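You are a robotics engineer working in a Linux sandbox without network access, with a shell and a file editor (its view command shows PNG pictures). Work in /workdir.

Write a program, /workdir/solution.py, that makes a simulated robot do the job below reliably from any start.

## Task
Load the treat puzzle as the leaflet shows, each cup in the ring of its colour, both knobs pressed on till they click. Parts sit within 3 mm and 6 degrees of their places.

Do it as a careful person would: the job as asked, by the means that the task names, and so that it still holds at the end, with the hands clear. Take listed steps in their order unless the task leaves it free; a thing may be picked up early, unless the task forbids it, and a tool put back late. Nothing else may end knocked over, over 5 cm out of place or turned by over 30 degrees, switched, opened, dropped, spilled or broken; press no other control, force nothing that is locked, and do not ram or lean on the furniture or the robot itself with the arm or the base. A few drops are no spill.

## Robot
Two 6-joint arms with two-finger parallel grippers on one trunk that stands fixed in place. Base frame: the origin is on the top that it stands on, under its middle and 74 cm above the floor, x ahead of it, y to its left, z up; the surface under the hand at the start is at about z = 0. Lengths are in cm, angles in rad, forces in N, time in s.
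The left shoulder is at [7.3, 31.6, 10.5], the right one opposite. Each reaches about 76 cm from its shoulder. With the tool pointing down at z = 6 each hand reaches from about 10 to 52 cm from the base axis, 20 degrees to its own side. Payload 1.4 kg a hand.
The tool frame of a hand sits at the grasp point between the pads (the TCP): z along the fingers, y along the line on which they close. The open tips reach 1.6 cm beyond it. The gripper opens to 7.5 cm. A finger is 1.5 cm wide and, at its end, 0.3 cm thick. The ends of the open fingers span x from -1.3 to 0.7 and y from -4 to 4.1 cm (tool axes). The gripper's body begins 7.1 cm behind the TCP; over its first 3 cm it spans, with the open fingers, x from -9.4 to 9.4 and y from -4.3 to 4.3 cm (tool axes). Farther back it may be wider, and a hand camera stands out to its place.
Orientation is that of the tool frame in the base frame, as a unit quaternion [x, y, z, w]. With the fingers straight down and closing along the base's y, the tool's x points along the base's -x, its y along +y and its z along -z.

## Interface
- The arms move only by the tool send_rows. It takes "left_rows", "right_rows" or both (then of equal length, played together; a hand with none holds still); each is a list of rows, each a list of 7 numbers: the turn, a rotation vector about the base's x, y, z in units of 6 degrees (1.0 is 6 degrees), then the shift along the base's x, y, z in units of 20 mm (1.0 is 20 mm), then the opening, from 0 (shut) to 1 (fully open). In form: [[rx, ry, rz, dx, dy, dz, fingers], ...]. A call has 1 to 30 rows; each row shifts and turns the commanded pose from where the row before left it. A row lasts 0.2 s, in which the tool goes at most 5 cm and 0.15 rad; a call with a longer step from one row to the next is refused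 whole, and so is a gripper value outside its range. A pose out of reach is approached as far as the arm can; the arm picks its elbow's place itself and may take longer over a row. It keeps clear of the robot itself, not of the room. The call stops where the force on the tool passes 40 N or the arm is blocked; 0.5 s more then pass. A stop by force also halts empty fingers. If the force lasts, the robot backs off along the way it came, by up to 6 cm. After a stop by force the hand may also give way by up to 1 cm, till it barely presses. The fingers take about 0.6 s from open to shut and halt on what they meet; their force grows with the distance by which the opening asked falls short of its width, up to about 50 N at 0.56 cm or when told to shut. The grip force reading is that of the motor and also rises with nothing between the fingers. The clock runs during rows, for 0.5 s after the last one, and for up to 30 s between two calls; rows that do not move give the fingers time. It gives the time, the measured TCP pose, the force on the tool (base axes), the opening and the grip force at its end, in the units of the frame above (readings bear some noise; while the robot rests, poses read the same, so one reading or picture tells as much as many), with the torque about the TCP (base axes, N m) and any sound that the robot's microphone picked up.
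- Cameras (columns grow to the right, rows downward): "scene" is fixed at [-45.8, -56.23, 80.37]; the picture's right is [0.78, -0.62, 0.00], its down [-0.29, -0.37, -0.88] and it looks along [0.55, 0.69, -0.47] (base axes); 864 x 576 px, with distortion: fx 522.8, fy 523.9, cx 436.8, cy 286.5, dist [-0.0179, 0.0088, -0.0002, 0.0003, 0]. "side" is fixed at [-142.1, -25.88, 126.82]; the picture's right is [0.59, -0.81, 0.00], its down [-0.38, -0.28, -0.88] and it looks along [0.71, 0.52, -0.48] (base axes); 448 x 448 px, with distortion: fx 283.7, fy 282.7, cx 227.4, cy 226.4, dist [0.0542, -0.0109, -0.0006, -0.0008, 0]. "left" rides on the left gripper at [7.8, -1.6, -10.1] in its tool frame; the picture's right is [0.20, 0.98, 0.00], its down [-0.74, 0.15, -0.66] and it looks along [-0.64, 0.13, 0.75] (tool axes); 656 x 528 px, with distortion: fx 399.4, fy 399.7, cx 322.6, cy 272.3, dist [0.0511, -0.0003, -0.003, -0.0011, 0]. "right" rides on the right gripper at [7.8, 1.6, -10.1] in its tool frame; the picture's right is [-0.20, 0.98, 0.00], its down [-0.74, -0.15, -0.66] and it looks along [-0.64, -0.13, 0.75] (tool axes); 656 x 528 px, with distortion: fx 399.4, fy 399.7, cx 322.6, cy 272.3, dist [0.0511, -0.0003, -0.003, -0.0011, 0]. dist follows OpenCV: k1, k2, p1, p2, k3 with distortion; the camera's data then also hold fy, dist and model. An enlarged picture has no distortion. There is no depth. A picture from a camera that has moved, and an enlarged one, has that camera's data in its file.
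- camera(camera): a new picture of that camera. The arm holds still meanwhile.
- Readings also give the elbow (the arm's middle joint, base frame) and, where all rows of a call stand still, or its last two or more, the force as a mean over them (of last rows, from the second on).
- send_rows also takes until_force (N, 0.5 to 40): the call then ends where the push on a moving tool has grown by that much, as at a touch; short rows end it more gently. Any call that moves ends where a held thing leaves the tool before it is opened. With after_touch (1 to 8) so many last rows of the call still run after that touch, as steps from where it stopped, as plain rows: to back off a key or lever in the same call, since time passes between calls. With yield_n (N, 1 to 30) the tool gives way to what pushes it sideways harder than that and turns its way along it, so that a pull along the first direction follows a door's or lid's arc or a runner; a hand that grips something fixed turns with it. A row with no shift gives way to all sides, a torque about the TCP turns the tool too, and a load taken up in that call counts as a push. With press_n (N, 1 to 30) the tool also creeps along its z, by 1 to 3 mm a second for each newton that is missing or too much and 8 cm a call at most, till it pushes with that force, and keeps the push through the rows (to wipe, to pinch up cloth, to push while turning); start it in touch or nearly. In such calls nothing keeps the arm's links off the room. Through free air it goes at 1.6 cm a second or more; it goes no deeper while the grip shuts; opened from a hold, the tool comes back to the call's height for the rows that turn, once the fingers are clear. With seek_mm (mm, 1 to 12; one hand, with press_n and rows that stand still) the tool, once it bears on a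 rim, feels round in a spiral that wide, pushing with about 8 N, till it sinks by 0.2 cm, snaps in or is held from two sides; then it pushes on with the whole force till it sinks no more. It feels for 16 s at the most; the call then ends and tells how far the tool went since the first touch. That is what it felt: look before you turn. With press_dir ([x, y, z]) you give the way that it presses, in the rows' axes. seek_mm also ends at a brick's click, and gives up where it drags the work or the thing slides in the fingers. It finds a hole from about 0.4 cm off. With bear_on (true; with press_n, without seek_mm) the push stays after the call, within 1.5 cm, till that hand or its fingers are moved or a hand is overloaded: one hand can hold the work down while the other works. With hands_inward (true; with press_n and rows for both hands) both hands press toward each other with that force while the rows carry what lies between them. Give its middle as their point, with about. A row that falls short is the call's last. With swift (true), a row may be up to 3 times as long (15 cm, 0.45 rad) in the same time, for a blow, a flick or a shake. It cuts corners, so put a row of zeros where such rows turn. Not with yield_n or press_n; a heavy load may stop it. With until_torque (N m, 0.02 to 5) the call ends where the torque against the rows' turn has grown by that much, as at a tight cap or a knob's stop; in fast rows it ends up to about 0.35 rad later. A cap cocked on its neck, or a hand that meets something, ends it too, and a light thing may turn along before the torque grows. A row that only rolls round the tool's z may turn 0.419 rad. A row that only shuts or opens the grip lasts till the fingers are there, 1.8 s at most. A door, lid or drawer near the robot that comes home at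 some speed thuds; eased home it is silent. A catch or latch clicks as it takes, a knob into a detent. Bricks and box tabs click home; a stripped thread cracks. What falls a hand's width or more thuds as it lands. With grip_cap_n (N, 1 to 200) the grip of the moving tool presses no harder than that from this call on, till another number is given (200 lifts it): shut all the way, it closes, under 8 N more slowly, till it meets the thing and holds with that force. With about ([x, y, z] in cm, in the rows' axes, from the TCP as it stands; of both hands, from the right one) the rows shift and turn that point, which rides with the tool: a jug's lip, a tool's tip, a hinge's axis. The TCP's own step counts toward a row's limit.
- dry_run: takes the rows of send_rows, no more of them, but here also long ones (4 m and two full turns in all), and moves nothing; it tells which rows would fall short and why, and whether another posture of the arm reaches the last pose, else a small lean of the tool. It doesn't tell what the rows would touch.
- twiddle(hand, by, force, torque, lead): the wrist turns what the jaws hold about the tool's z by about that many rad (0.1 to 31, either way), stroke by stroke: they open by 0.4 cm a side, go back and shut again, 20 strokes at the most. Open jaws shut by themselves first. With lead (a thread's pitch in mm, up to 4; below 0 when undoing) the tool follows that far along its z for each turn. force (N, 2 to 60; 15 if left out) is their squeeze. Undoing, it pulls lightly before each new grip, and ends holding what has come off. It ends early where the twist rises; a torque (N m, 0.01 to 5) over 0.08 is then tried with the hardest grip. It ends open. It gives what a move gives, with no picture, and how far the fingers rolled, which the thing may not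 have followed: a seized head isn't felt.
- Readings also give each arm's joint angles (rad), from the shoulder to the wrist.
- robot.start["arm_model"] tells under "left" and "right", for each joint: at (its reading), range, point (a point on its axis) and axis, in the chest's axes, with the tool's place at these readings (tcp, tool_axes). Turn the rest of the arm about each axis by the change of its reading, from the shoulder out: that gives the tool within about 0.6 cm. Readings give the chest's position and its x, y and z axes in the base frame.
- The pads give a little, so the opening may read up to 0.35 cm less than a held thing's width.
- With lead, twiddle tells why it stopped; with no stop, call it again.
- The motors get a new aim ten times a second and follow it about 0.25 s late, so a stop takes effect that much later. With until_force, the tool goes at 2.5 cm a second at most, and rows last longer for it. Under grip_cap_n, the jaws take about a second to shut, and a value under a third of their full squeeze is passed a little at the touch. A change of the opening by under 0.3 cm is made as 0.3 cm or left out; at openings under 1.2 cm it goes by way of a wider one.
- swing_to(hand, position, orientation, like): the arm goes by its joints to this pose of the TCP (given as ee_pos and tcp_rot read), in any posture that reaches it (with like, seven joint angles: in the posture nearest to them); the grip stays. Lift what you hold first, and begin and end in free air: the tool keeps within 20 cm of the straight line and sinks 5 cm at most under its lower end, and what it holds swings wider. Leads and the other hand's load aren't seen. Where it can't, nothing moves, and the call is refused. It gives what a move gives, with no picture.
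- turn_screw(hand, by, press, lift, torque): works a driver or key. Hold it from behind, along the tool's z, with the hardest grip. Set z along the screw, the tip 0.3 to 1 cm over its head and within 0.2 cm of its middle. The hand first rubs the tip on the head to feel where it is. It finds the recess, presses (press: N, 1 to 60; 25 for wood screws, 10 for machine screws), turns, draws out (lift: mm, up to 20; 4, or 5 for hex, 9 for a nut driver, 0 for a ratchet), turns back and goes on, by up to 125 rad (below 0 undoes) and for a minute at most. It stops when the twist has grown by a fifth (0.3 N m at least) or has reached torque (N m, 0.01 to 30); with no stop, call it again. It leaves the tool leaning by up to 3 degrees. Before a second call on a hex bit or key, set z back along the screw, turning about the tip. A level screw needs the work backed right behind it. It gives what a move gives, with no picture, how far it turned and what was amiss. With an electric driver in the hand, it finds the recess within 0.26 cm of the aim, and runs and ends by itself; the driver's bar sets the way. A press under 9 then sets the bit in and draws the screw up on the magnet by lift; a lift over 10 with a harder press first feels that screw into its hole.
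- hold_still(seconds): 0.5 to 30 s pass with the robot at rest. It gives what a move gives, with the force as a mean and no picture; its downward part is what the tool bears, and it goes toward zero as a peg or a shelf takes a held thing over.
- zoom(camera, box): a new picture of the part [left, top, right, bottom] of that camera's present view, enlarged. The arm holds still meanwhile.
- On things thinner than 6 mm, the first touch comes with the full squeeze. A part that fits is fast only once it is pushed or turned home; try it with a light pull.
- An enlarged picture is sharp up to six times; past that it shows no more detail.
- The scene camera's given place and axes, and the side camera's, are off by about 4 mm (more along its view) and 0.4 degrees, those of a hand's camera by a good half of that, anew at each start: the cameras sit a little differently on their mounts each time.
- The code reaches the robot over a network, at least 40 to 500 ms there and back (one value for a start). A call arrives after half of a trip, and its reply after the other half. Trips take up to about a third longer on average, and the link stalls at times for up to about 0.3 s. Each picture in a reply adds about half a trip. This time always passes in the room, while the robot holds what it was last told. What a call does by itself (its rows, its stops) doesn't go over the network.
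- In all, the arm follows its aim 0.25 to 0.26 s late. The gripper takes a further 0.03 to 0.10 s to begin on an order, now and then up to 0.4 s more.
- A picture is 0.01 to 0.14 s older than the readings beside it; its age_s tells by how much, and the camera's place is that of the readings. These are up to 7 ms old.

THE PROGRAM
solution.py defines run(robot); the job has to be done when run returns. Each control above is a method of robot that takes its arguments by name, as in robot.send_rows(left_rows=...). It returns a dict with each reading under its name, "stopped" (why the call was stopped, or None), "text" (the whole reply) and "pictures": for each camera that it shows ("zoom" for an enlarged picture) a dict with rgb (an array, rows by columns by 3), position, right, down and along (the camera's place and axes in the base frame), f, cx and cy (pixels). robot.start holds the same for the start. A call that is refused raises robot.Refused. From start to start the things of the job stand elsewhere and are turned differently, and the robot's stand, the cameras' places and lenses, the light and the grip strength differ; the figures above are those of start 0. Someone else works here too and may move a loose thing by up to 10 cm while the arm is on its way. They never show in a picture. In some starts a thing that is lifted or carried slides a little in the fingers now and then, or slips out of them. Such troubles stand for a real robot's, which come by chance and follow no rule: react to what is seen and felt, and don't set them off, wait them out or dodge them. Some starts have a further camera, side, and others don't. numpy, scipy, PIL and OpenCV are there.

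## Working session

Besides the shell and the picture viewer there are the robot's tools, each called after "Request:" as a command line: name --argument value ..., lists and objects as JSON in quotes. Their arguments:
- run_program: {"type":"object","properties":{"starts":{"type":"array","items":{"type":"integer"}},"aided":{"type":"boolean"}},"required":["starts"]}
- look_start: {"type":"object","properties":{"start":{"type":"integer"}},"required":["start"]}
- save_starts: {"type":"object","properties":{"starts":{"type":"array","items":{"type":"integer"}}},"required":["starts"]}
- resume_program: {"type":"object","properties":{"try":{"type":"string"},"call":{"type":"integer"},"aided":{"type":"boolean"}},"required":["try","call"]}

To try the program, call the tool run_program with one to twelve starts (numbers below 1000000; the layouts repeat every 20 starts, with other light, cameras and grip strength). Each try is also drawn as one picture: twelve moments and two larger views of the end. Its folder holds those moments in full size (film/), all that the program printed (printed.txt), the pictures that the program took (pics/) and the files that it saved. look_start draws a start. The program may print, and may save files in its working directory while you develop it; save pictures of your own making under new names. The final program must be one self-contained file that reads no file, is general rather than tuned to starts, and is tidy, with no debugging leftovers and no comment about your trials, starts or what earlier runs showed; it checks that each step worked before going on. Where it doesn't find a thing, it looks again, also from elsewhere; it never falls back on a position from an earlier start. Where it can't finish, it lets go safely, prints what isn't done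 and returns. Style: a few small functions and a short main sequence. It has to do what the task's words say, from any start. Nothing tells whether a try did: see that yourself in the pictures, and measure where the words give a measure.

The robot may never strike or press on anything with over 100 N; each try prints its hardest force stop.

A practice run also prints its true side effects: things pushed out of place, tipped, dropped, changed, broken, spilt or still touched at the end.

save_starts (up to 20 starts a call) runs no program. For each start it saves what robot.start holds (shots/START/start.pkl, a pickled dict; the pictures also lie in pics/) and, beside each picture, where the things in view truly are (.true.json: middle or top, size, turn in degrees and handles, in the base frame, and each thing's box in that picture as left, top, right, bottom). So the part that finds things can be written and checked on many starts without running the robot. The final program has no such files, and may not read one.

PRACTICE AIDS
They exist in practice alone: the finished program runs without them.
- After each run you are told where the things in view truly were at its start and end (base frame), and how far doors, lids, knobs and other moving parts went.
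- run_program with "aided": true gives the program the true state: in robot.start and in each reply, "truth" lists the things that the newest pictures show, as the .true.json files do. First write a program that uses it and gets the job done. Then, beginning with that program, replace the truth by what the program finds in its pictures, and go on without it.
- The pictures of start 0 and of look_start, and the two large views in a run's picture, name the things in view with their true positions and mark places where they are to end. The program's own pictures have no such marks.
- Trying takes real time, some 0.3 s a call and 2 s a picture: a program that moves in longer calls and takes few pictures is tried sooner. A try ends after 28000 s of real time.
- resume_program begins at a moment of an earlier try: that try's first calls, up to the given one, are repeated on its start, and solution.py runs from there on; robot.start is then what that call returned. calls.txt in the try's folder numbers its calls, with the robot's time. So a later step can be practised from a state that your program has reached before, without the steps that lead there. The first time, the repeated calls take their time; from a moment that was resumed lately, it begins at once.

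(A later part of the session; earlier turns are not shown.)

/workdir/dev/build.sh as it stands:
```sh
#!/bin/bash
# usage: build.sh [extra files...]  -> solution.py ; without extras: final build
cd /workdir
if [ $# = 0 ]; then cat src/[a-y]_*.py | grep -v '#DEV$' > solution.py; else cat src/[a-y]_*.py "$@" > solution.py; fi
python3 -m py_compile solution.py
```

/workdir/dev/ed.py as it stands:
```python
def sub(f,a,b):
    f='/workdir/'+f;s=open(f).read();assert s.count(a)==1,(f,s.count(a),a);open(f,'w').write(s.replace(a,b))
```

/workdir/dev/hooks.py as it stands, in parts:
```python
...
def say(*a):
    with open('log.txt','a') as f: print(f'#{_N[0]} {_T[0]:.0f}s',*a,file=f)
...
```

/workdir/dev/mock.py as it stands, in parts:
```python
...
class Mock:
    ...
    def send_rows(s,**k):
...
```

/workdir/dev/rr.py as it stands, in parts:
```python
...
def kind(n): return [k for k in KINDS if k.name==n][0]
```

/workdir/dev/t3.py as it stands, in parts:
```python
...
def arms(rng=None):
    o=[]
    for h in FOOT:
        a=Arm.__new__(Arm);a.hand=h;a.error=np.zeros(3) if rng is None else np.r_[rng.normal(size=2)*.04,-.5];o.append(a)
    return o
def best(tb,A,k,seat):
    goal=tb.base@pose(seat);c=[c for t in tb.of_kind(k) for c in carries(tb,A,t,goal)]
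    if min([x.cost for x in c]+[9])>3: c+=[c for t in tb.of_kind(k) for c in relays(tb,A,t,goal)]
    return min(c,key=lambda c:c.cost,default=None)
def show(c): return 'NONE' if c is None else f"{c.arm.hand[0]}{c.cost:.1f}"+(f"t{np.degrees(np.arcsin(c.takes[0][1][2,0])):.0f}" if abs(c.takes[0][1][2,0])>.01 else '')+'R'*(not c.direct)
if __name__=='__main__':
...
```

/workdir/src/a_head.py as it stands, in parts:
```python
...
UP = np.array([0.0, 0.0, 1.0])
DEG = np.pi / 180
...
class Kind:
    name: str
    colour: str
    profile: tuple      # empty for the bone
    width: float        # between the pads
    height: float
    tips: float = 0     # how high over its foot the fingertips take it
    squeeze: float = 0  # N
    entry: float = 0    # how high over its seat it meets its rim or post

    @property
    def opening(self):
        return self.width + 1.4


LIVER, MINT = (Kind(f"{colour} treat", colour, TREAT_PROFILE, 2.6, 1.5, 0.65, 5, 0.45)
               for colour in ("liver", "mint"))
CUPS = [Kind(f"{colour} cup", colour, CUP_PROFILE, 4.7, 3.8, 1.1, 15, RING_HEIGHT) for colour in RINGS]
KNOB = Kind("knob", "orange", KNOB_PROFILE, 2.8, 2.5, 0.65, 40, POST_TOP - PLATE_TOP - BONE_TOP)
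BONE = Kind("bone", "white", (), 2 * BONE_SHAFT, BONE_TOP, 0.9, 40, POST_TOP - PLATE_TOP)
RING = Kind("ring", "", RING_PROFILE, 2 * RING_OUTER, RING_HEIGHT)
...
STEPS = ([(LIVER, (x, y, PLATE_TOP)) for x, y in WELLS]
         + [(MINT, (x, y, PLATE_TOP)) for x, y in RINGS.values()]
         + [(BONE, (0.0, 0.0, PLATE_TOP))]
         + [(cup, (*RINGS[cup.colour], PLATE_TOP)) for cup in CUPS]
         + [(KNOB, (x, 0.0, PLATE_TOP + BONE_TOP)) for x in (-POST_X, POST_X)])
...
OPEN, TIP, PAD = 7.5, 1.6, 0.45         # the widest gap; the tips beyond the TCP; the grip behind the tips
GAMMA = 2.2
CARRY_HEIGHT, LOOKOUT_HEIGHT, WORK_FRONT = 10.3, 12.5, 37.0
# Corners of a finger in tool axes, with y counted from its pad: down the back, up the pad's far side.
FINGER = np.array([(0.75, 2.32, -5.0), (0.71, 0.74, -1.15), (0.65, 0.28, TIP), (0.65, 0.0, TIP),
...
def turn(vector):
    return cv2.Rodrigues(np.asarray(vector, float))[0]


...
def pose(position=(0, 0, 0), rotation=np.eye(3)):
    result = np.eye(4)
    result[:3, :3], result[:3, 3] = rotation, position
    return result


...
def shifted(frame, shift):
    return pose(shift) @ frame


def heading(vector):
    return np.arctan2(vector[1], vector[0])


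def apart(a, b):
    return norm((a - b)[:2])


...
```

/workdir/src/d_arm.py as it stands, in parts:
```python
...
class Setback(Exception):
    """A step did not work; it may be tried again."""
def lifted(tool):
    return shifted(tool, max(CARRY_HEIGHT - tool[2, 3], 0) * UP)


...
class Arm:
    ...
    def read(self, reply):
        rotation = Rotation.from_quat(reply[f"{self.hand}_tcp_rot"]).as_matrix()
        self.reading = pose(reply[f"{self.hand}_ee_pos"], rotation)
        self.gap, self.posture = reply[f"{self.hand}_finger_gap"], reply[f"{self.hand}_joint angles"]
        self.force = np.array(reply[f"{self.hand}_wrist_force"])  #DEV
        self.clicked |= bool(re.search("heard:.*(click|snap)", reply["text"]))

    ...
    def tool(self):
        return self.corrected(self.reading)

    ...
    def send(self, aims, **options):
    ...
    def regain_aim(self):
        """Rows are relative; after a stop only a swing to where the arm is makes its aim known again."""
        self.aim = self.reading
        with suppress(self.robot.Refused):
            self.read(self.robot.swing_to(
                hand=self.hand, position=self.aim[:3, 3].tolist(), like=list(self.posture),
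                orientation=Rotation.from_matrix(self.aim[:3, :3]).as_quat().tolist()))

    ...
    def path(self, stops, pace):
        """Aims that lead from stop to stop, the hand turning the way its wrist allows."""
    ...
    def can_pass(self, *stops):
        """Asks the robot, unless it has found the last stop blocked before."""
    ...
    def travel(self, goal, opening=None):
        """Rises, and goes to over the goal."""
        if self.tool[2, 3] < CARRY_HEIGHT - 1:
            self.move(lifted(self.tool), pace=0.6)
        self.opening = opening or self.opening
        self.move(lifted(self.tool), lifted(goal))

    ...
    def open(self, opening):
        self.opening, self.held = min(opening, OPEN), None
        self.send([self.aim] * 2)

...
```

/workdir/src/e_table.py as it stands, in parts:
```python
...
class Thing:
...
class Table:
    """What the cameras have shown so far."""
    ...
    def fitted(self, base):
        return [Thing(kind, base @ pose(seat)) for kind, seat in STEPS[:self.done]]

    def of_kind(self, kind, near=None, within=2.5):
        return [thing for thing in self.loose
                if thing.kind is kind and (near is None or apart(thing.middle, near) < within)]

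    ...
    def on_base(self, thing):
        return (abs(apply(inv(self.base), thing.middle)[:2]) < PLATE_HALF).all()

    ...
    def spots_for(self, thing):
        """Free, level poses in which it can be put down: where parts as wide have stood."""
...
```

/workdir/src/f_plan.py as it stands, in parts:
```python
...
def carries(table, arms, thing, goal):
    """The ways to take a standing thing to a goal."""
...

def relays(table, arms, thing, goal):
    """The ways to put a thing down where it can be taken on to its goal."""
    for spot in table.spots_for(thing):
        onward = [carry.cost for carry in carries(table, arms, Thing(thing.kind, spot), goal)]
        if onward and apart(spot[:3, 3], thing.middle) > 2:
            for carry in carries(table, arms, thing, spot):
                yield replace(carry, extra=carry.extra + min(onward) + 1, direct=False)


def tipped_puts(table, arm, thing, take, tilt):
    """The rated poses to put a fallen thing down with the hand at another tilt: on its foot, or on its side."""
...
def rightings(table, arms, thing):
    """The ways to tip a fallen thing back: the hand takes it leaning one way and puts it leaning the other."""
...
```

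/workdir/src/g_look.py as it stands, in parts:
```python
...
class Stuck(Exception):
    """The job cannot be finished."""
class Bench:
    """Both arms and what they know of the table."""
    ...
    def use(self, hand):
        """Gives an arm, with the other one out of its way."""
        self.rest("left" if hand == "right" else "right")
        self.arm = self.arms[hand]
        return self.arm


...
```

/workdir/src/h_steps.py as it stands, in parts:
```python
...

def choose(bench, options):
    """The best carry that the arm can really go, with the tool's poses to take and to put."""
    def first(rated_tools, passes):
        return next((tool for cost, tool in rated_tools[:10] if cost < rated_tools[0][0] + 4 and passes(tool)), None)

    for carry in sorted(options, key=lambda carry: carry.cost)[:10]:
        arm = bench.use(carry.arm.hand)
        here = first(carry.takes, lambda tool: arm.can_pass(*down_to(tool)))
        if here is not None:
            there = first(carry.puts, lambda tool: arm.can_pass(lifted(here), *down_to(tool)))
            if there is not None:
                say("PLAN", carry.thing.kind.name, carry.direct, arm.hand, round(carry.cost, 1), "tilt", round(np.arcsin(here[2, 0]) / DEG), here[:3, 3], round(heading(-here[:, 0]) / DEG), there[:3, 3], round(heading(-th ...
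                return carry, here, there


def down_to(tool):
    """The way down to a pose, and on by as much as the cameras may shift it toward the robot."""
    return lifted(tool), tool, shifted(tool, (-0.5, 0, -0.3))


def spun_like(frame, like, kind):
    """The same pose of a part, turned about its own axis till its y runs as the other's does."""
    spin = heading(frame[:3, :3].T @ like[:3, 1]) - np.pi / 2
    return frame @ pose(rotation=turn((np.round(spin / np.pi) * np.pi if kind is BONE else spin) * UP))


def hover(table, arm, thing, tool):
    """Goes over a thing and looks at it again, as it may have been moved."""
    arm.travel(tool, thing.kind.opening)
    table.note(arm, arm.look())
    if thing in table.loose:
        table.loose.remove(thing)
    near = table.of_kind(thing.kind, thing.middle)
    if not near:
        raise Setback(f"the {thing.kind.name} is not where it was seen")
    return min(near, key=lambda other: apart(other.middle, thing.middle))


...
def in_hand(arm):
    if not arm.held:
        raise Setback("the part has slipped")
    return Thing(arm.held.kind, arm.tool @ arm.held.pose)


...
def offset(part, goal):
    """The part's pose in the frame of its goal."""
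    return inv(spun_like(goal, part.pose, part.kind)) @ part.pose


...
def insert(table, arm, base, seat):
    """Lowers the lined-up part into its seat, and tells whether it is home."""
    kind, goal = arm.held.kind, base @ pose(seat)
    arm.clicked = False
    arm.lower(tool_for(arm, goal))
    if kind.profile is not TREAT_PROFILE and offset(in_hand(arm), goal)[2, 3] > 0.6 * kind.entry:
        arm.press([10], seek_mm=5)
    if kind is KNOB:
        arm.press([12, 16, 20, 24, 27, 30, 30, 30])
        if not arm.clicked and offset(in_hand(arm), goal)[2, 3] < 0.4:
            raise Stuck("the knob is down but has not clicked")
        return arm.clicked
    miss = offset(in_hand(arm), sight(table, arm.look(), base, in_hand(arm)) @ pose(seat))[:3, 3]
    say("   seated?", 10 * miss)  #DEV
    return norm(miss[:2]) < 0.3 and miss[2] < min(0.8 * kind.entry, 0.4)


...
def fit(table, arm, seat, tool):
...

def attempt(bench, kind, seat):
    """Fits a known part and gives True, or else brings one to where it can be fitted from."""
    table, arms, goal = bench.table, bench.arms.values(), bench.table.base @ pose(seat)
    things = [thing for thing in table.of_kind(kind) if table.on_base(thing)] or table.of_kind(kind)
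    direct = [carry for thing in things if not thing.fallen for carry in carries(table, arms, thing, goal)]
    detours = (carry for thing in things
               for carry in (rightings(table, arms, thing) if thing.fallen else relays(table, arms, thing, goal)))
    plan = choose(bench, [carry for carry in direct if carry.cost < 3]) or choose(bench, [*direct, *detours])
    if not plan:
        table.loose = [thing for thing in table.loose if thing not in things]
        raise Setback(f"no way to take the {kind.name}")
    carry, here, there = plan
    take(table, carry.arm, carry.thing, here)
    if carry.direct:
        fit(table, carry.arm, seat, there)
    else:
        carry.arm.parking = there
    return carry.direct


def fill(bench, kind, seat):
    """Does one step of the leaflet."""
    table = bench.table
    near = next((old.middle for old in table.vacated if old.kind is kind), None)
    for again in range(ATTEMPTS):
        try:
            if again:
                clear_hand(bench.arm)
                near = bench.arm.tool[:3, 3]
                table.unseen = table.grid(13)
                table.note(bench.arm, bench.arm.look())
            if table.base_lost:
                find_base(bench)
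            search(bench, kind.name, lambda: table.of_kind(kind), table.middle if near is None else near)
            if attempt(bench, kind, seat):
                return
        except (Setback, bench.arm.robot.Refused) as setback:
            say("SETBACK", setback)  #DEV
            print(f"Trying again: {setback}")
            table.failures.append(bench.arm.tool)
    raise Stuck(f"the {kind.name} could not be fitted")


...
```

```bash
cd /workdir/dev; python3 - <<'E'
from ed import sub
import re
sub('src/f_plan.py','''def relays(table, arms, thing, goal):
    """The ways to put a thing down where it can be taken on to its goal."""
    for spot in table.spots_for(thing):
        onward = [carry.cost for carry in carries(table, arms, Thing(thing.kind, spot), goal)]
        if onward and apart(spot[:3, 3], thing.middle) > 2:
            for carry in carries(table, arms, thing, spot):
                yield replace(carry, extra=carry.extra + min(onward) + 1, direct=False)


''','')
s=open('/workdir/src/h_steps.py').read()
a=s.index('def choose(');b=s.index('def spun_like')
s=s[:a]+'''def down_to(tool, depth):
    """The way down to a pose and that much deeper, with room for the cameras to shift it toward the robot."""
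    return lifted(tool), tool, shifted(tool, (-0.5, 0, 0)) @ pose(depth * UP)


def choose(bench, options):
    """The best carry that an arm can really go, or None. Poses that are blocked are struck off."""
    while options := [carry for carry in options if carry.takes and carry.puts]:
        carry = min(options, key=lambda carry: carry.cost)
        arm = bench.use(carry.arm.hand)
        if not arm.can_pass(*down_to(carry.take, 0.3)):
            del carry.takes[0]
        elif not arm.can_pass(lifted(carry.take), *down_to(carry.put, PRESS_DEPTH if carry.thing.kind is KNOB else 0.6)):
            del carry.puts[0]
        else:
            return carry


def relays(bench, thing, goal):
    """The ways to put a thing down where it can be taken on to its goal."""
    table, arms = bench.table, bench.arms.values()
    for spot in [spot for spot in table.spots_for(thing) if apart(spot[:3, 3], thing.middle) > 2]:
        if onward := choose(bench, carries(table, arms, Thing(thing.kind, spot), goal)):
            for carry in carries(table, arms, thing, spot):
                yield replace(carry, extra=carry.extra + onward.cost + 1, direct=False)


def plan(bench, kind, seat):
    """The best carry for a step: straight to the seat, or else to where the part can be taken better."""
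    table, arms, goal = bench.table, bench.arms.values(), bench.table.base @ pose(seat)
    things = [thing for thing in table.of_kind(kind) if table.on_base(thing)] or table.of_kind(kind)
    options = [carry for thing in things if not thing.fallen for carry in carries(table, arms, thing, goal)]
    if (best := choose(bench, options)) and best.cost < 3:
        return best
    for thing in things:
        options += rightings(table, arms, thing) if thing.fallen else relays(bench, thing, goal)
    if best := choose(bench, options):
        return best
    table.loose = [thing for thing in table.loose if thing not in things]
    raise Setback(f"no way to take the {kind.name}")


'''+s[b:]
a=s.index('def attempt(');b=s.index('def fill(')
s=s[:a]+s[b:]
open('/workdir/src/h_steps.py','w').write(s)
sub('src/h_steps.py','''            if attempt(bench, kind, seat):
                return
''','''            carry = plan(bench, kind, seat)
            say("PLAN", kind.name, carry.direct, carry.arm.hand, round(carry.cost, 1), "tilt", round(np.arcsin(carry.take[2, 0]) / DEG), carry.take[:3, 3], round(heading(-carry.take[:, 0]) / DEG), carry.put[:3, 3], round(heading(-carry.put[:, 0]) / DEG), "tilt", round(np.arcsin(carry.put[2, 0]) / DEG))  #DEV
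            arm = bench.use(carry.arm.hand)
            take(table, arm, carry.thing, carry.take)
            if carry.direct:
                return fit(table, arm, seat, carry.put)
            arm.parking = carry.put
''')
sub('src/f_plan.py','''    @property
    def cost(self):''','''    @property
    def take(self):
        return self.takes[0][1]

    @property
    def put(self):
        return self.puts[0][1]

    @property
    def cost(self):''')
sub('src/h_steps.py','''        if not arm.clicked and offset(in_hand(arm), goal)[2, 3] < 0.4:
            raise Stuck("the knob is down but has not clicked")
''','')
sub('src/h_steps.py','''    arm.travel(tool, thing.kind.opening)
    table.note''','''    tilt = max(np.arcsin(tool[2, 0]), 0)     # a raised camera would look past it
    arm.travel(tool @ pose(rotation=turn((0, -tilt, 0))), thing.kind.opening)
    table.note''')
sub('src/a_head.py','''GAMMA = 2.2
CARRY_HEIGHT, LOOKOUT_HEIGHT, WORK_FRONT = 10.3, 12.5, 37.0
''','''PRESS_DEPTH = 2.7                       # how far the aim goes beyond a knob that is pressed
GAMMA = 2.2                             # of the cameras
CARRY_HEIGHT, LOOKOUT_HEIGHT = 10.3, 12.5
WORK_FRONT = 37.0                       # a hand goes farther ahead than this only to something it has seen
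''')
sub('dev/t3.py',"a.hand=h;","a.hand=h;a.mount=pose((7.8,-1.6 if h=='left' else 1.6,-10.1));a.can_pass=lambda *s:True;")
sub('dev/t3.py',"""    goal=tb.base@pose(seat);c=[c for t in tb.of_kind(k) for c in carries(tb,A,t,goal)]
    if min([x.cost for x in c]+[9])>3: c+=[c for t in tb.of_kind(k) for c in relays(tb,A,t,goal)]
    return min(c,key=lambda c:c.cost,default=None)
""","""    b=Bench.__new__(Bench);b.table=copy(tb);b.arms={a.hand:a for a in A};b.rest=lambda h:None
    try: return plan(b,k,seat)
    except Setback: return None
""")
E
python3 t3.py; python3 mock.py 14 2>&1 | tail
```

```text
0 bo:r4.0t-31 bl:l2.4t-24  9s
1 bo:r3.9t16  7s
2 bo:r1.8t-16 re:r2.0t-24  6s
3 bo:r3.9t-24 re:l1.8t-24 pu:l2.1t-24  6s
4 bo:r3.7t-31  9s
5 bo:r2.8t-24 bl:r2.3t-24  5s
6 bo:l1.6t-16  6s
7 bo:r5.1t-8R ye:r2.0t-24  7s
8 bo:r1.8t-16 bl:l1.6t-24  5s
9 bo:r1.9t-8  6s
10 bo:r1.8t-16 bl:r1.8t-16  5s
11 bo:r2.4t-16 pu:r2.4t-24  6s
12  5s
13 bo:r3.1  10s
14 bo:l3.5t-16 kn:l3.4  10s
15 li:l1.6t8 bo:r1.6t-16 pu:r2.7t-24  6s
16 kn:l1.8t-16  4s
17 bo:r4.4t16 ye:r2.1t-24  6s
18 mi:l1.7t-16 bo:r1.5t-16 bl:r2.7R  8s
19 bo:r3.7t-31 re:r2.4t-8R pu:l2.3t-24  9s
Trying again: the red cup needs another grip
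Trying again: out of reach
Trying again: out of reach
The puzzle is loaded.
14 missing [] calls 835 pics 127 bumps [('reach', 407, array([9., 0., 7.])), ('reach', 505, array([9., 0., 7.])), ('seek', 784, np.float64(0.39)), ('seek', 821, np.float64(0.32))] 50s
```

```bash
cd /workdir; for f in runs/*/log.txt; do awk -v f=${f:5:13} '/PLAN/{p=$4" "$5} / shut /{n=$1;t=$2} /left the tool|SLID|slipped/{if($1!=last)print f,p,"shut",n,t,"->",$1,$2,substr($0,index($0,$3),60); last=$1}' $f; done | grep -v SETBACK
```

```text
013_start8/lo liver treat shut #33 58s -> #38 70s NOTE send_rows stopped in row 1 (left hand): the held thing 
013_start8/lo liver treat shut #77 126s -> #101 157s held [  1.2   0.1 -10.9] [-0.  -1.5 -0. ] 29 0.6 SLID
013_start8/lo liver treat shut #77 126s -> #109 167s held [ -1.4  -0.3 -13.9] [-0.  -3.4  0.1] 43 0.63 SLID
013_start8/lo liver treat shut #77 126s -> #117 176s held [  3.5   1.6 -10.9] [ 0.1 -4.3 -0. ] 52 0.72 SLID
013_start9/lo mint treat shut #170 251s -> #181 267s held [-4.7 -1.4  9.9] [ 0.1 -5.4 -0. ] 26 0.84 SLID
013_start9/lo mint treat shut #212 310s -> #230 337s held [-6.1 -0.2 -6.4] [-0.5 -5.4  0. ] 40 0.69 SLID
013_start9/lo mint treat shut #212 310s -> #239 347s held [-5.9  1.  -9.4] [ 0.9  9.7 -0.1] 53 0.74 SLID
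013_start9/lo mint treat shut #212 310s -> #249 358s held [-5.4  3.  -7.6] [  0.8 -11.5   0.2] 48 0.67 SLID
013_start9/lo mint treat shut #297 412s -> #300 419s held [-1.6  0.5 -0. ] [-1.6 11.2  0.2] 41 1.0 SLID
013_start9/lo mint treat shut #314 445s -> #339 481s held [-3.5 -1.1 -3.5] [ 0.1 -4.1 -0. ] 29 0.64 SLID
013_start9/lo mint treat shut #314 445s -> #354 499s held [ -8.4   0.3 -12.1] [-0.3 16.2  0. ] 52 0.73 SLID
013_start9/lo mint treat shut #314 445s -> #358 504s held [-3.4  1.1 -7.7] [-0.5  9.1  0. ] 64 0.89 SLID
013_start9/lo mint treat shut #314 445s -> #364 512s held [-1.8 -0.2 -7.9] [-0.3 11.3 -0. ] 66 0.92 SLID
013_start9/lo mint treat shut #314 445s -> #370 520s held [-4.   1.2 -3.5] [-0.3 12.4 -0. ] 56 0.78 SLID
013_start9/lo blue cup shut #592 837s -> #606 855s held [-10.2  -0.1   6.4] [-0.4  3.3 -0.1] 30 0.64 SLID
013_start9/lo blue cup shut #592 837s -> #611 862s held [ 9.8 -0.1 -6. ] [-0.2  0.5  0. ] 40 0.87 SLID
015_start17/l mint treat shut #234 394s -> #238 401s held [ 2.  -0.  -4.9] [-0.  -5.9 -0. ] 16 35 0.92 SLID
015_start7/lo mint treat shut #236 385s -> #239 392s NOTE send_rows ['stopped in row 14 (left hand): the held thi
015_start7/lo mint treat shut #258 425s -> #261 434s NOTE send_rows ['stopped in row 24 (left hand): the held thi
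015_start7/lo purple cup shut #493 802s -> #497 810s held [ 0.1  0.1 -2.3] [ 0.6 -5.6  0.1] 26 40 0.85 SLID
016_start9/lo bone True shut #280 396s -> #283 400s NOTE send_rows ['stopped in row 1 (right hand): the held thi
016_start9/lo red cup shut #344 479s -> #347 485s NOTE send_rows ['stopped in row 11 (right hand): the held th
017_start9/lo purple cup shut #500 658s -> #502 661s NOTE send_rows ['stopped in row 5 (right hand): the held thi
018_start101/ liver treat shut #67 119s -> #70 126s NOTE send_rows ['stopped in row 14 (left hand): the held thi
018_start101/ mint treat shut #143 244s -> #146 249s NOTE send_rows ['stopped in row 7 (left hand): the held thin
018_start118/ liver treat shut #91 158s -> #94 164s NOTE send_rows ['stopped in row 10 (left hand): the held thi
018_start118/ liver treat shut #145 258s -> #149 264s held [ 0.3 -0.1 -4.1] [ 2.  20.3 -0.3] 19 44 0.98 SLID
018_start118/ yellow cup shut #429 730s -> #431 732s NOTE send_rows ['stopped in row 5 (right hand): the held thi
```

```bash
cd /workdir; cat > dev/x_drop.py <<'E'

# ---- practice only: let parts fall on the way, to exercise the recovery
_fit=fit;_D=set();_R=[]
def fit(table,arm,seat,tool):
    if not _R: _R.append(np.random.default_rng(int(abs(arm.reading[:3,3].sum())*1000)))
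    rng=_R[0]
    if table.done not in _D:
        _D.add(table.done)
        if rng.random()<(.4 if table.done<7 else .7):
            aims=arm.path((lifted(arm.tool),lifted(tool)),1);k=int(rng.integers(2,len(aims)));aims=(aims+[aims[-1]]*3)[:k+3];name=arm.held.kind.name
            if len(aims)>30: arm.send(aims[:-30]);aims=aims[-30:]
            rows=arm.rows(aims)
            for r in rows[arm.hand+'_rows'][-3:]: r[6]=min(1,(arm.gap+1.0)/OPEN)
            arm.held=None;arm.opening=r[6]*OPEN;arm.read(arm.robot.send_rows(**rows));arm.regain_aim();say('DROP',name,arm.tool[:3,3])
            raise Setback('test drop of the '+name)
    return _fit(table,arm,seat,tool)
_note=Table.note
def _n(s,arm,view):
    b=_note(s,arm,view)
    if s.done in _D and not arm.held:
        k=STEPS[s.done][0];key='hiding' if k in CUPS else k.name
        say('      TRUE',[(t['centre'],t['tilt']) for t in _TR.get('now') or [] if key in t['name'] and all(apart(np.array(t['centre']),f.middle)>1.6 for f in s.fitted(s.base))])
    return b
Table.note=_n
ATTEMPTS=12
E
dev/build.sh dev/hooks.py dev/x_drop.py
```

```text
(no output)
```

Request:
run_program --starts '[14,18,12,11]' --aided true

```text
start 14: the program ran to its end; ended at 1619 s after 972 calls; force stops 0; side effects: none; picture: runs/022_start14/film.png
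truly, at the start (base frame, cm): puzzle base middle [24.4, 28.0, 2.9], turned -178.0 degrees; mint treat middle [39.8, 62.8, 1.6], turned -146.0 degrees; liver treat middle [40.5, 53.0, 1.6], turned 48.0 degrees; mint treat middle [41.5, 36.0, 0.8], turned -46.0 degrees; liver treat middle [20.0, 62.5, 1.6], turned 163.0 degrees; mint treat middle [32.6, 47.3, 1.6], turned -101.0 degrees; liver treat middle [35.7, 57.3, 1.6], turned 8.0 degrees; mint treat middle [21.0, 52.4, 1.6], turned 173.0 degrees; hiding cup middle [20.3, 11.2, 1.9], turned -152.0 degrees; hiding cup middle [32.0, -6.1, 2.7], turned 10.0 degrees; hiding cup middle [9.3, 1.4, 1.9], turned -25.0 degrees; hiding cup middle [7.4, -9.8, 1.9], turned 66.0 degrees; bone cover middle [39.3, -2.7, 2.1], turned -87.0 degrees; lock knob middle [25.0, 61.6, 2.1], turned -118.0 degrees; lock knob middle [26.4, 43.6, 2.1], turned -27.0 degrees; treat parts board middle [31.4, 53.7, 0.6], turned -86.0 degrees
truly, at the end (base frame, cm): puzzle base middle [24.4, 28.0, 2.9], turned -178.0 degrees; hiding cup middle [29.3, 21.5, 3.7], turned -42.0 degrees; hiding cup middle [28.7, 34.8, 3.7], turned 56.0 degrees; hiding cup middle [19.5, 34.5, 3.7], turned 78.0 degrees; hiding cup middle [20.1, 21.2, 3.7], turned 127.0 degrees; bone cover middle [24.4, 28.0, 3.1], turned 2.0 degrees; lock knob middle [15.6, 27.7, 5.7], turned -161.0 degrees; lock knob middle [33.2, 28.4, 5.7], turned -159.0 degrees; treat parts board middle [31.2, 53.7, 0.6], turned -86.0 degrees; head parts board middle [30.5, -22.5, -19.6], turned -90.0 degrees; puzzle leaflet middle [59.2, 18.2, 13.3], turned -87.0 degrees; cup parts board middle [31.5, -3.2, 0.6], turned -87.0 degrees
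Trying again: the liver treat has slipped
Trying again: the mint treat has moved
Trying again: test drop of the mint treat
Trying again: test drop of the bone
Trying again: test drop of the red cup
Trying again: the yellow cup is not where it was seen
Trying again: test drop of the yellow cup
Trying again: the yellow cup needs another grip
Trying again: the yellow cup needs another grip
Trying again: test drop of the blue cup
Trying again: the purple cup is not where it was seen
Trying again: test drop of the knob
The puzzle is loaded.

start 18: the program ran to its end; ended at 1820 s after 905 calls; force stops 0; side effects: none; picture: runs/022_start18/film.png
truly, at the start (base frame, cm): puzzle base middle [33.2, 3.5, 2.9], turned -92.0 degrees; mint treat middle [41.2, 35.0, 1.6], turned 13.0 degrees; liver treat middle [34.7, 30.0, 1.6], turned 23.0 degrees; mint treat middle [39.6, 25.5, 1.6], turned 165.0 degrees; liver treat middle [35.9, 37.6, 1.6], turned 132.0 degrees; mint treat middle [23.1, 32.4, 1.6], turned -160.0 degrees; liver treat middle [23.5, 18.0, 0.8], turned 98.0 degrees; mint treat middle [28.6, 23.0, 1.6], turned 16.0 degrees; hiding cup middle [27.2, -15.9, 2.7], turned -106.0 degrees; hiding cup middle [24.9, -33.1, 2.7], turned 5.0 degrees; hiding cup middle [13.7, -22.9, 1.9], turned 108.0 degrees; hiding cup middle [14.4, -15.3, 1.9], turned 60.0 degrees; bone cover middle [38.3, -24.0, 2.1], turned -90.0 degrees; lock knob middle [34.3, 22.4, 2.1], turned 67.0 degrees; treat parts board middle [30.5, 33.0, 0.6], turned -90.0 degrees; cup parts board middle [30.5, -24.0, 0.6], turned -90.0 degrees
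truly, at the end (base frame, cm): puzzle base middle [33.2, 3.5, 2.9], turned -92.0 degrees; mint treat middle [39.9, 8.0, 2.6], turned -35.0 degrees; liver treat middle [33.1, 3.5, 2.6], turned -113.0 degrees; mint treat middle [26.5, -0.8, 2.6], turned 162.0 degrees; liver treat middle [33.0, -0.9, 2.6], turned 39.0 degrees; mint treat middle [39.6, -1.4, 2.6], turned 106.0 degrees; liver treat middle [33.4, 8.0, 2.6], turned 96.0 degrees; mint treat middle [26.7, 8.3, 2.6], turned -17.0 degrees; hiding cup middle [27.2, -15.9, 2.7], turned -106.0 degrees; hiding cup middle [24.9, -33.1, 2.7], turned 5.0 degrees; hiding cup middle [13.7, -22.9, 1.9], turned 108.0 degrees; hiding cup middle [14.4, -15.3, 1.9], turned 60.0 degrees; bone cover middle [34.8, -3.4, 5.0], turned -91.0 degrees; lock knob middle [23.1, 40.5, 2.1], turned -90.0 degrees; lock knob middle [34.3, 22.4, 2.1], turned 67.0 degrees; treat parts board middle [30.5, 33.0, 0.6], turned -90.0 degrees
Trying again: test drop of the liver treat
Trying again: test drop of the bone
Trying again: the bone is not where it was seen
Stopped: no bone found. Not fitted: bone, red cup, yellow cup, blue cup, purple cup, knob, knob

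start 12: the program ran to its end; ended at 1987 s after 1156 calls; force stops 0; side effects: none; picture: runs/022_start12/film.png
truly, at the start (base frame, cm): puzzle base middle [31.3, 3.9, 2.9], turned -94.0 degrees; mint treat middle [38.7, 42.3, 1.6], turned -121.0 degrees; liver treat middle [30.9, 25.5, 1.6], turned -177.0 degrees; mint treat middle [25.8, 22.8, 1.6], turned -115.0 degrees; liver treat middle [41.2, 33.3, 1.6], turned 113.0 degrees; mint treat middle [26.0, 42.6, 1.6], turned -169.0 degrees; liver treat middle [17.2, 18.7, 0.8], turned -91.0 degrees; mint treat middle [36.7, 25.6, 1.6], turned 72.0 degrees; hiding cup middle [31.2, -19.0, 2.7], turned -90.0 degrees; hiding cup middle [31.0, -26.4, 2.7], turned 53.0 degrees; hiding cup middle [23.3, -14.9, 2.7], turned 136.0 degrees; bone cover middle [39.5, -24.0, 2.1], turned -90.0 degrees; lock knob middle [23.8, 38.1, 2.1], turned 83.0 degrees; lock knob middle [25.6, 29.0, 2.1], turned 175.0 degrees; cup parts board middle [31.7, -24.0, 0.6], turned -90.0 degrees; treat parts board middle [30.5, 33.0, 0.6], turned -90.0 degrees
truly, at the end (base frame, cm): puzzle base middle [31.3, 3.9, 2.9], turned -94.0 degrees; mint treat middle [38.3, 8.1, 2.6], turned 142.0 degrees; mint treat middle [24.3, -0.2, 2.6], turned -78.0 degrees; liver treat middle [30.9, -0.5, 2.6], turned 4.0 degrees; mint treat middle [37.5, -1.1, 2.6], turned -156.0 degrees; hiding cup middle [30.7, -17.6, 2.7], turned -101.0 degrees; hiding cup middle [24.9, 8.9, 3.7], turned -14.0 degrees; hiding cup middle [8.8, -4.3, 2.3], turned 21.0 degrees; hiding cup middle [23.2, -14.6, 2.7], turned 136.0 degrees; bone cover middle [31.3, 3.9, 3.1], turned -94.0 degrees; lock knob middle [23.8, 38.1, 2.1],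 turned 83.0 degrees; lock knob middle [25.6, 29.0, 2.1], turned 175.0 degrees; treat parts board middle [30.5, 33.0, 0.6], turned -90.0 degrees; cup parts board middle [31.5, -23.8, 0.6], turned -90.0 degrees; poodle head middle [31.0, -40.1, -17.1], turned -90.0 degrees; topknot middle [21.3, -34.7, -18.3], turned -90.0 degrees
Trying again: test drop of the liver treat
Trying again: test drop of the liver treat
Trying again: test drop of the mint treat
Trying again: test drop of the bone
Trying again: test drop of the red cup
Trying again: the red cup is not where it was seen
Trying again: the red cup is not where it was seen
Trying again: the red cup is not where it was seen
Trying again: the red cup is not where it was seen
Trying again: the red cup is not where it was seen
Trying again: the red cup is not where it was seen
Trying again: something is in the hand's way
Trying again: the red cup is not where it was seen
Trying again: test drop of the yellow cup
Trying again: no way to take the yellow cup
Trying again: no way to take the yellow cup
Trying again: no way to take the yellow cup
Trying again: no way to take the yellow cup
Trying again: no way to take the yellow cup
Trying again: no way to take the yellow cup
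Trying again: no way to take the yellow cup
Trying again: no way to take the yellow cup
Trying again: no way to take the yellow cup
Trying again: no way to take the yellow cup
Trying again: no way to take the yellow cup
Stopped: the yellow cup could not be fitted. Not fitted: yellow cup, blue cup, purple cup, knob, knob

start 11: the program ran to its end; ended at 1981 s after 1266 calls; force stops 0; side effects: none; picture: runs/022_start11/film.png
truly, at the start (base frame, cm): puzzle base middle [21.5, 13.8, 2.9], turned 89.0 degrees; mint treat middle [41.1, 43.8, 1.6], turned -139.0 degrees; liver treat middle [45.6, 20.3, 0.8], turned 132.0 degrees; mint treat middle [40.3, 35.7, 1.6], turned -3.0 degrees; liver treat middle [22.5, 36.1, 1.6], turned -146.0 degrees; mint treat middle [33.6, 42.4, 1.6], turned 8.0 degrees; liver treat middle [27.4, 34.5, 1.6], turned -9.0 degrees; mint treat middle [23.3, 43.0, 1.6], turned -90.0 degrees; hiding cup middle [26.7, -14.1, 2.7], turned 89.0 degrees; hiding cup middle [32.0, -21.2, 2.7], turned -83.0 degrees; hiding cup middle [11.3, -14.7, 1.9], turned -30.0 degrees; hiding cup middle [24.3, -22.2, 2.7], turned -83.0 degrees; bone cover middle [39.4, -15.3, 2.1], turned -83.0 degrees; lock knob middle [25.9, 48.2, 2.1], turned 74.0 degrees; lock knob middle [37.1, 50.7, 2.1], turned 134.0 degrees; treat parts board middle [30.5, 43.0, 0.6], turned -90.0 degrees
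truly, at the end (base frame, cm): puzzle base middle [21.5, 13.8, 2.9], turned 89.0 degrees; mint treat middle [15.0, 18.4, 2.6], turned -130.0 degrees; liver treat middle [21.5, 18.1, 2.6], turned -165.0 degrees; mint treat middle [14.8, 9.2, 2.6], turned -66.0 degrees; liver treat middle [21.4, 13.7, 2.6], turned 95.0 degrees; mint treat middle [28.1, 18.3, 2.6], turned -129.0 degrees; liver treat middle [21.5, 9.4, 2.6], turned 3.0 degrees; mint treat middle [28.0, 9.2, 2.6], turned 88.0 degrees; hiding cup middle [14.8, 9.2, 3.7], turned 74.0 degrees; hiding cup middle [28.0, 9.1, 3.7], turned -69.0 degrees; hiding cup middle [28.2, 18.2, 3.7], turned -90.0 degrees; hiding cup middle [14.9, 18.4, 3.7], turned -131.0 degrees; bone cover middle [21.5, 13.8, 3.1], turned -91.0 degrees; lock knob middle [21.6, 22.6, 5.7], turned -94.0 degrees; lock knob middle [21.4, 5.0, 5.7], turned 149.0 degrees; treat parts board middle [30.3, 43.4, 0.6], turned -90.0 degrees
Trying again: test drop of the liver treat
Trying again: test drop of the liver treat
Trying again: test drop of the mint treat
Trying again: test drop of the blue cup
Trying again: the blue cup needs another grip
Trying again: test drop of the purple cup
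Trying again: the purple cup needs another grip
Trying again: the purple cup is not where it was seen
Trying again: the purple cup is not where it was seen
Trying again: the purple cup is not where it was seen
Trying again: the purple cup is not where it was seen
Trying again: test drop of the knob
Trying again: the knob needs another grip
Trying again: test drop of the knob
The puzzle is loaded.
```

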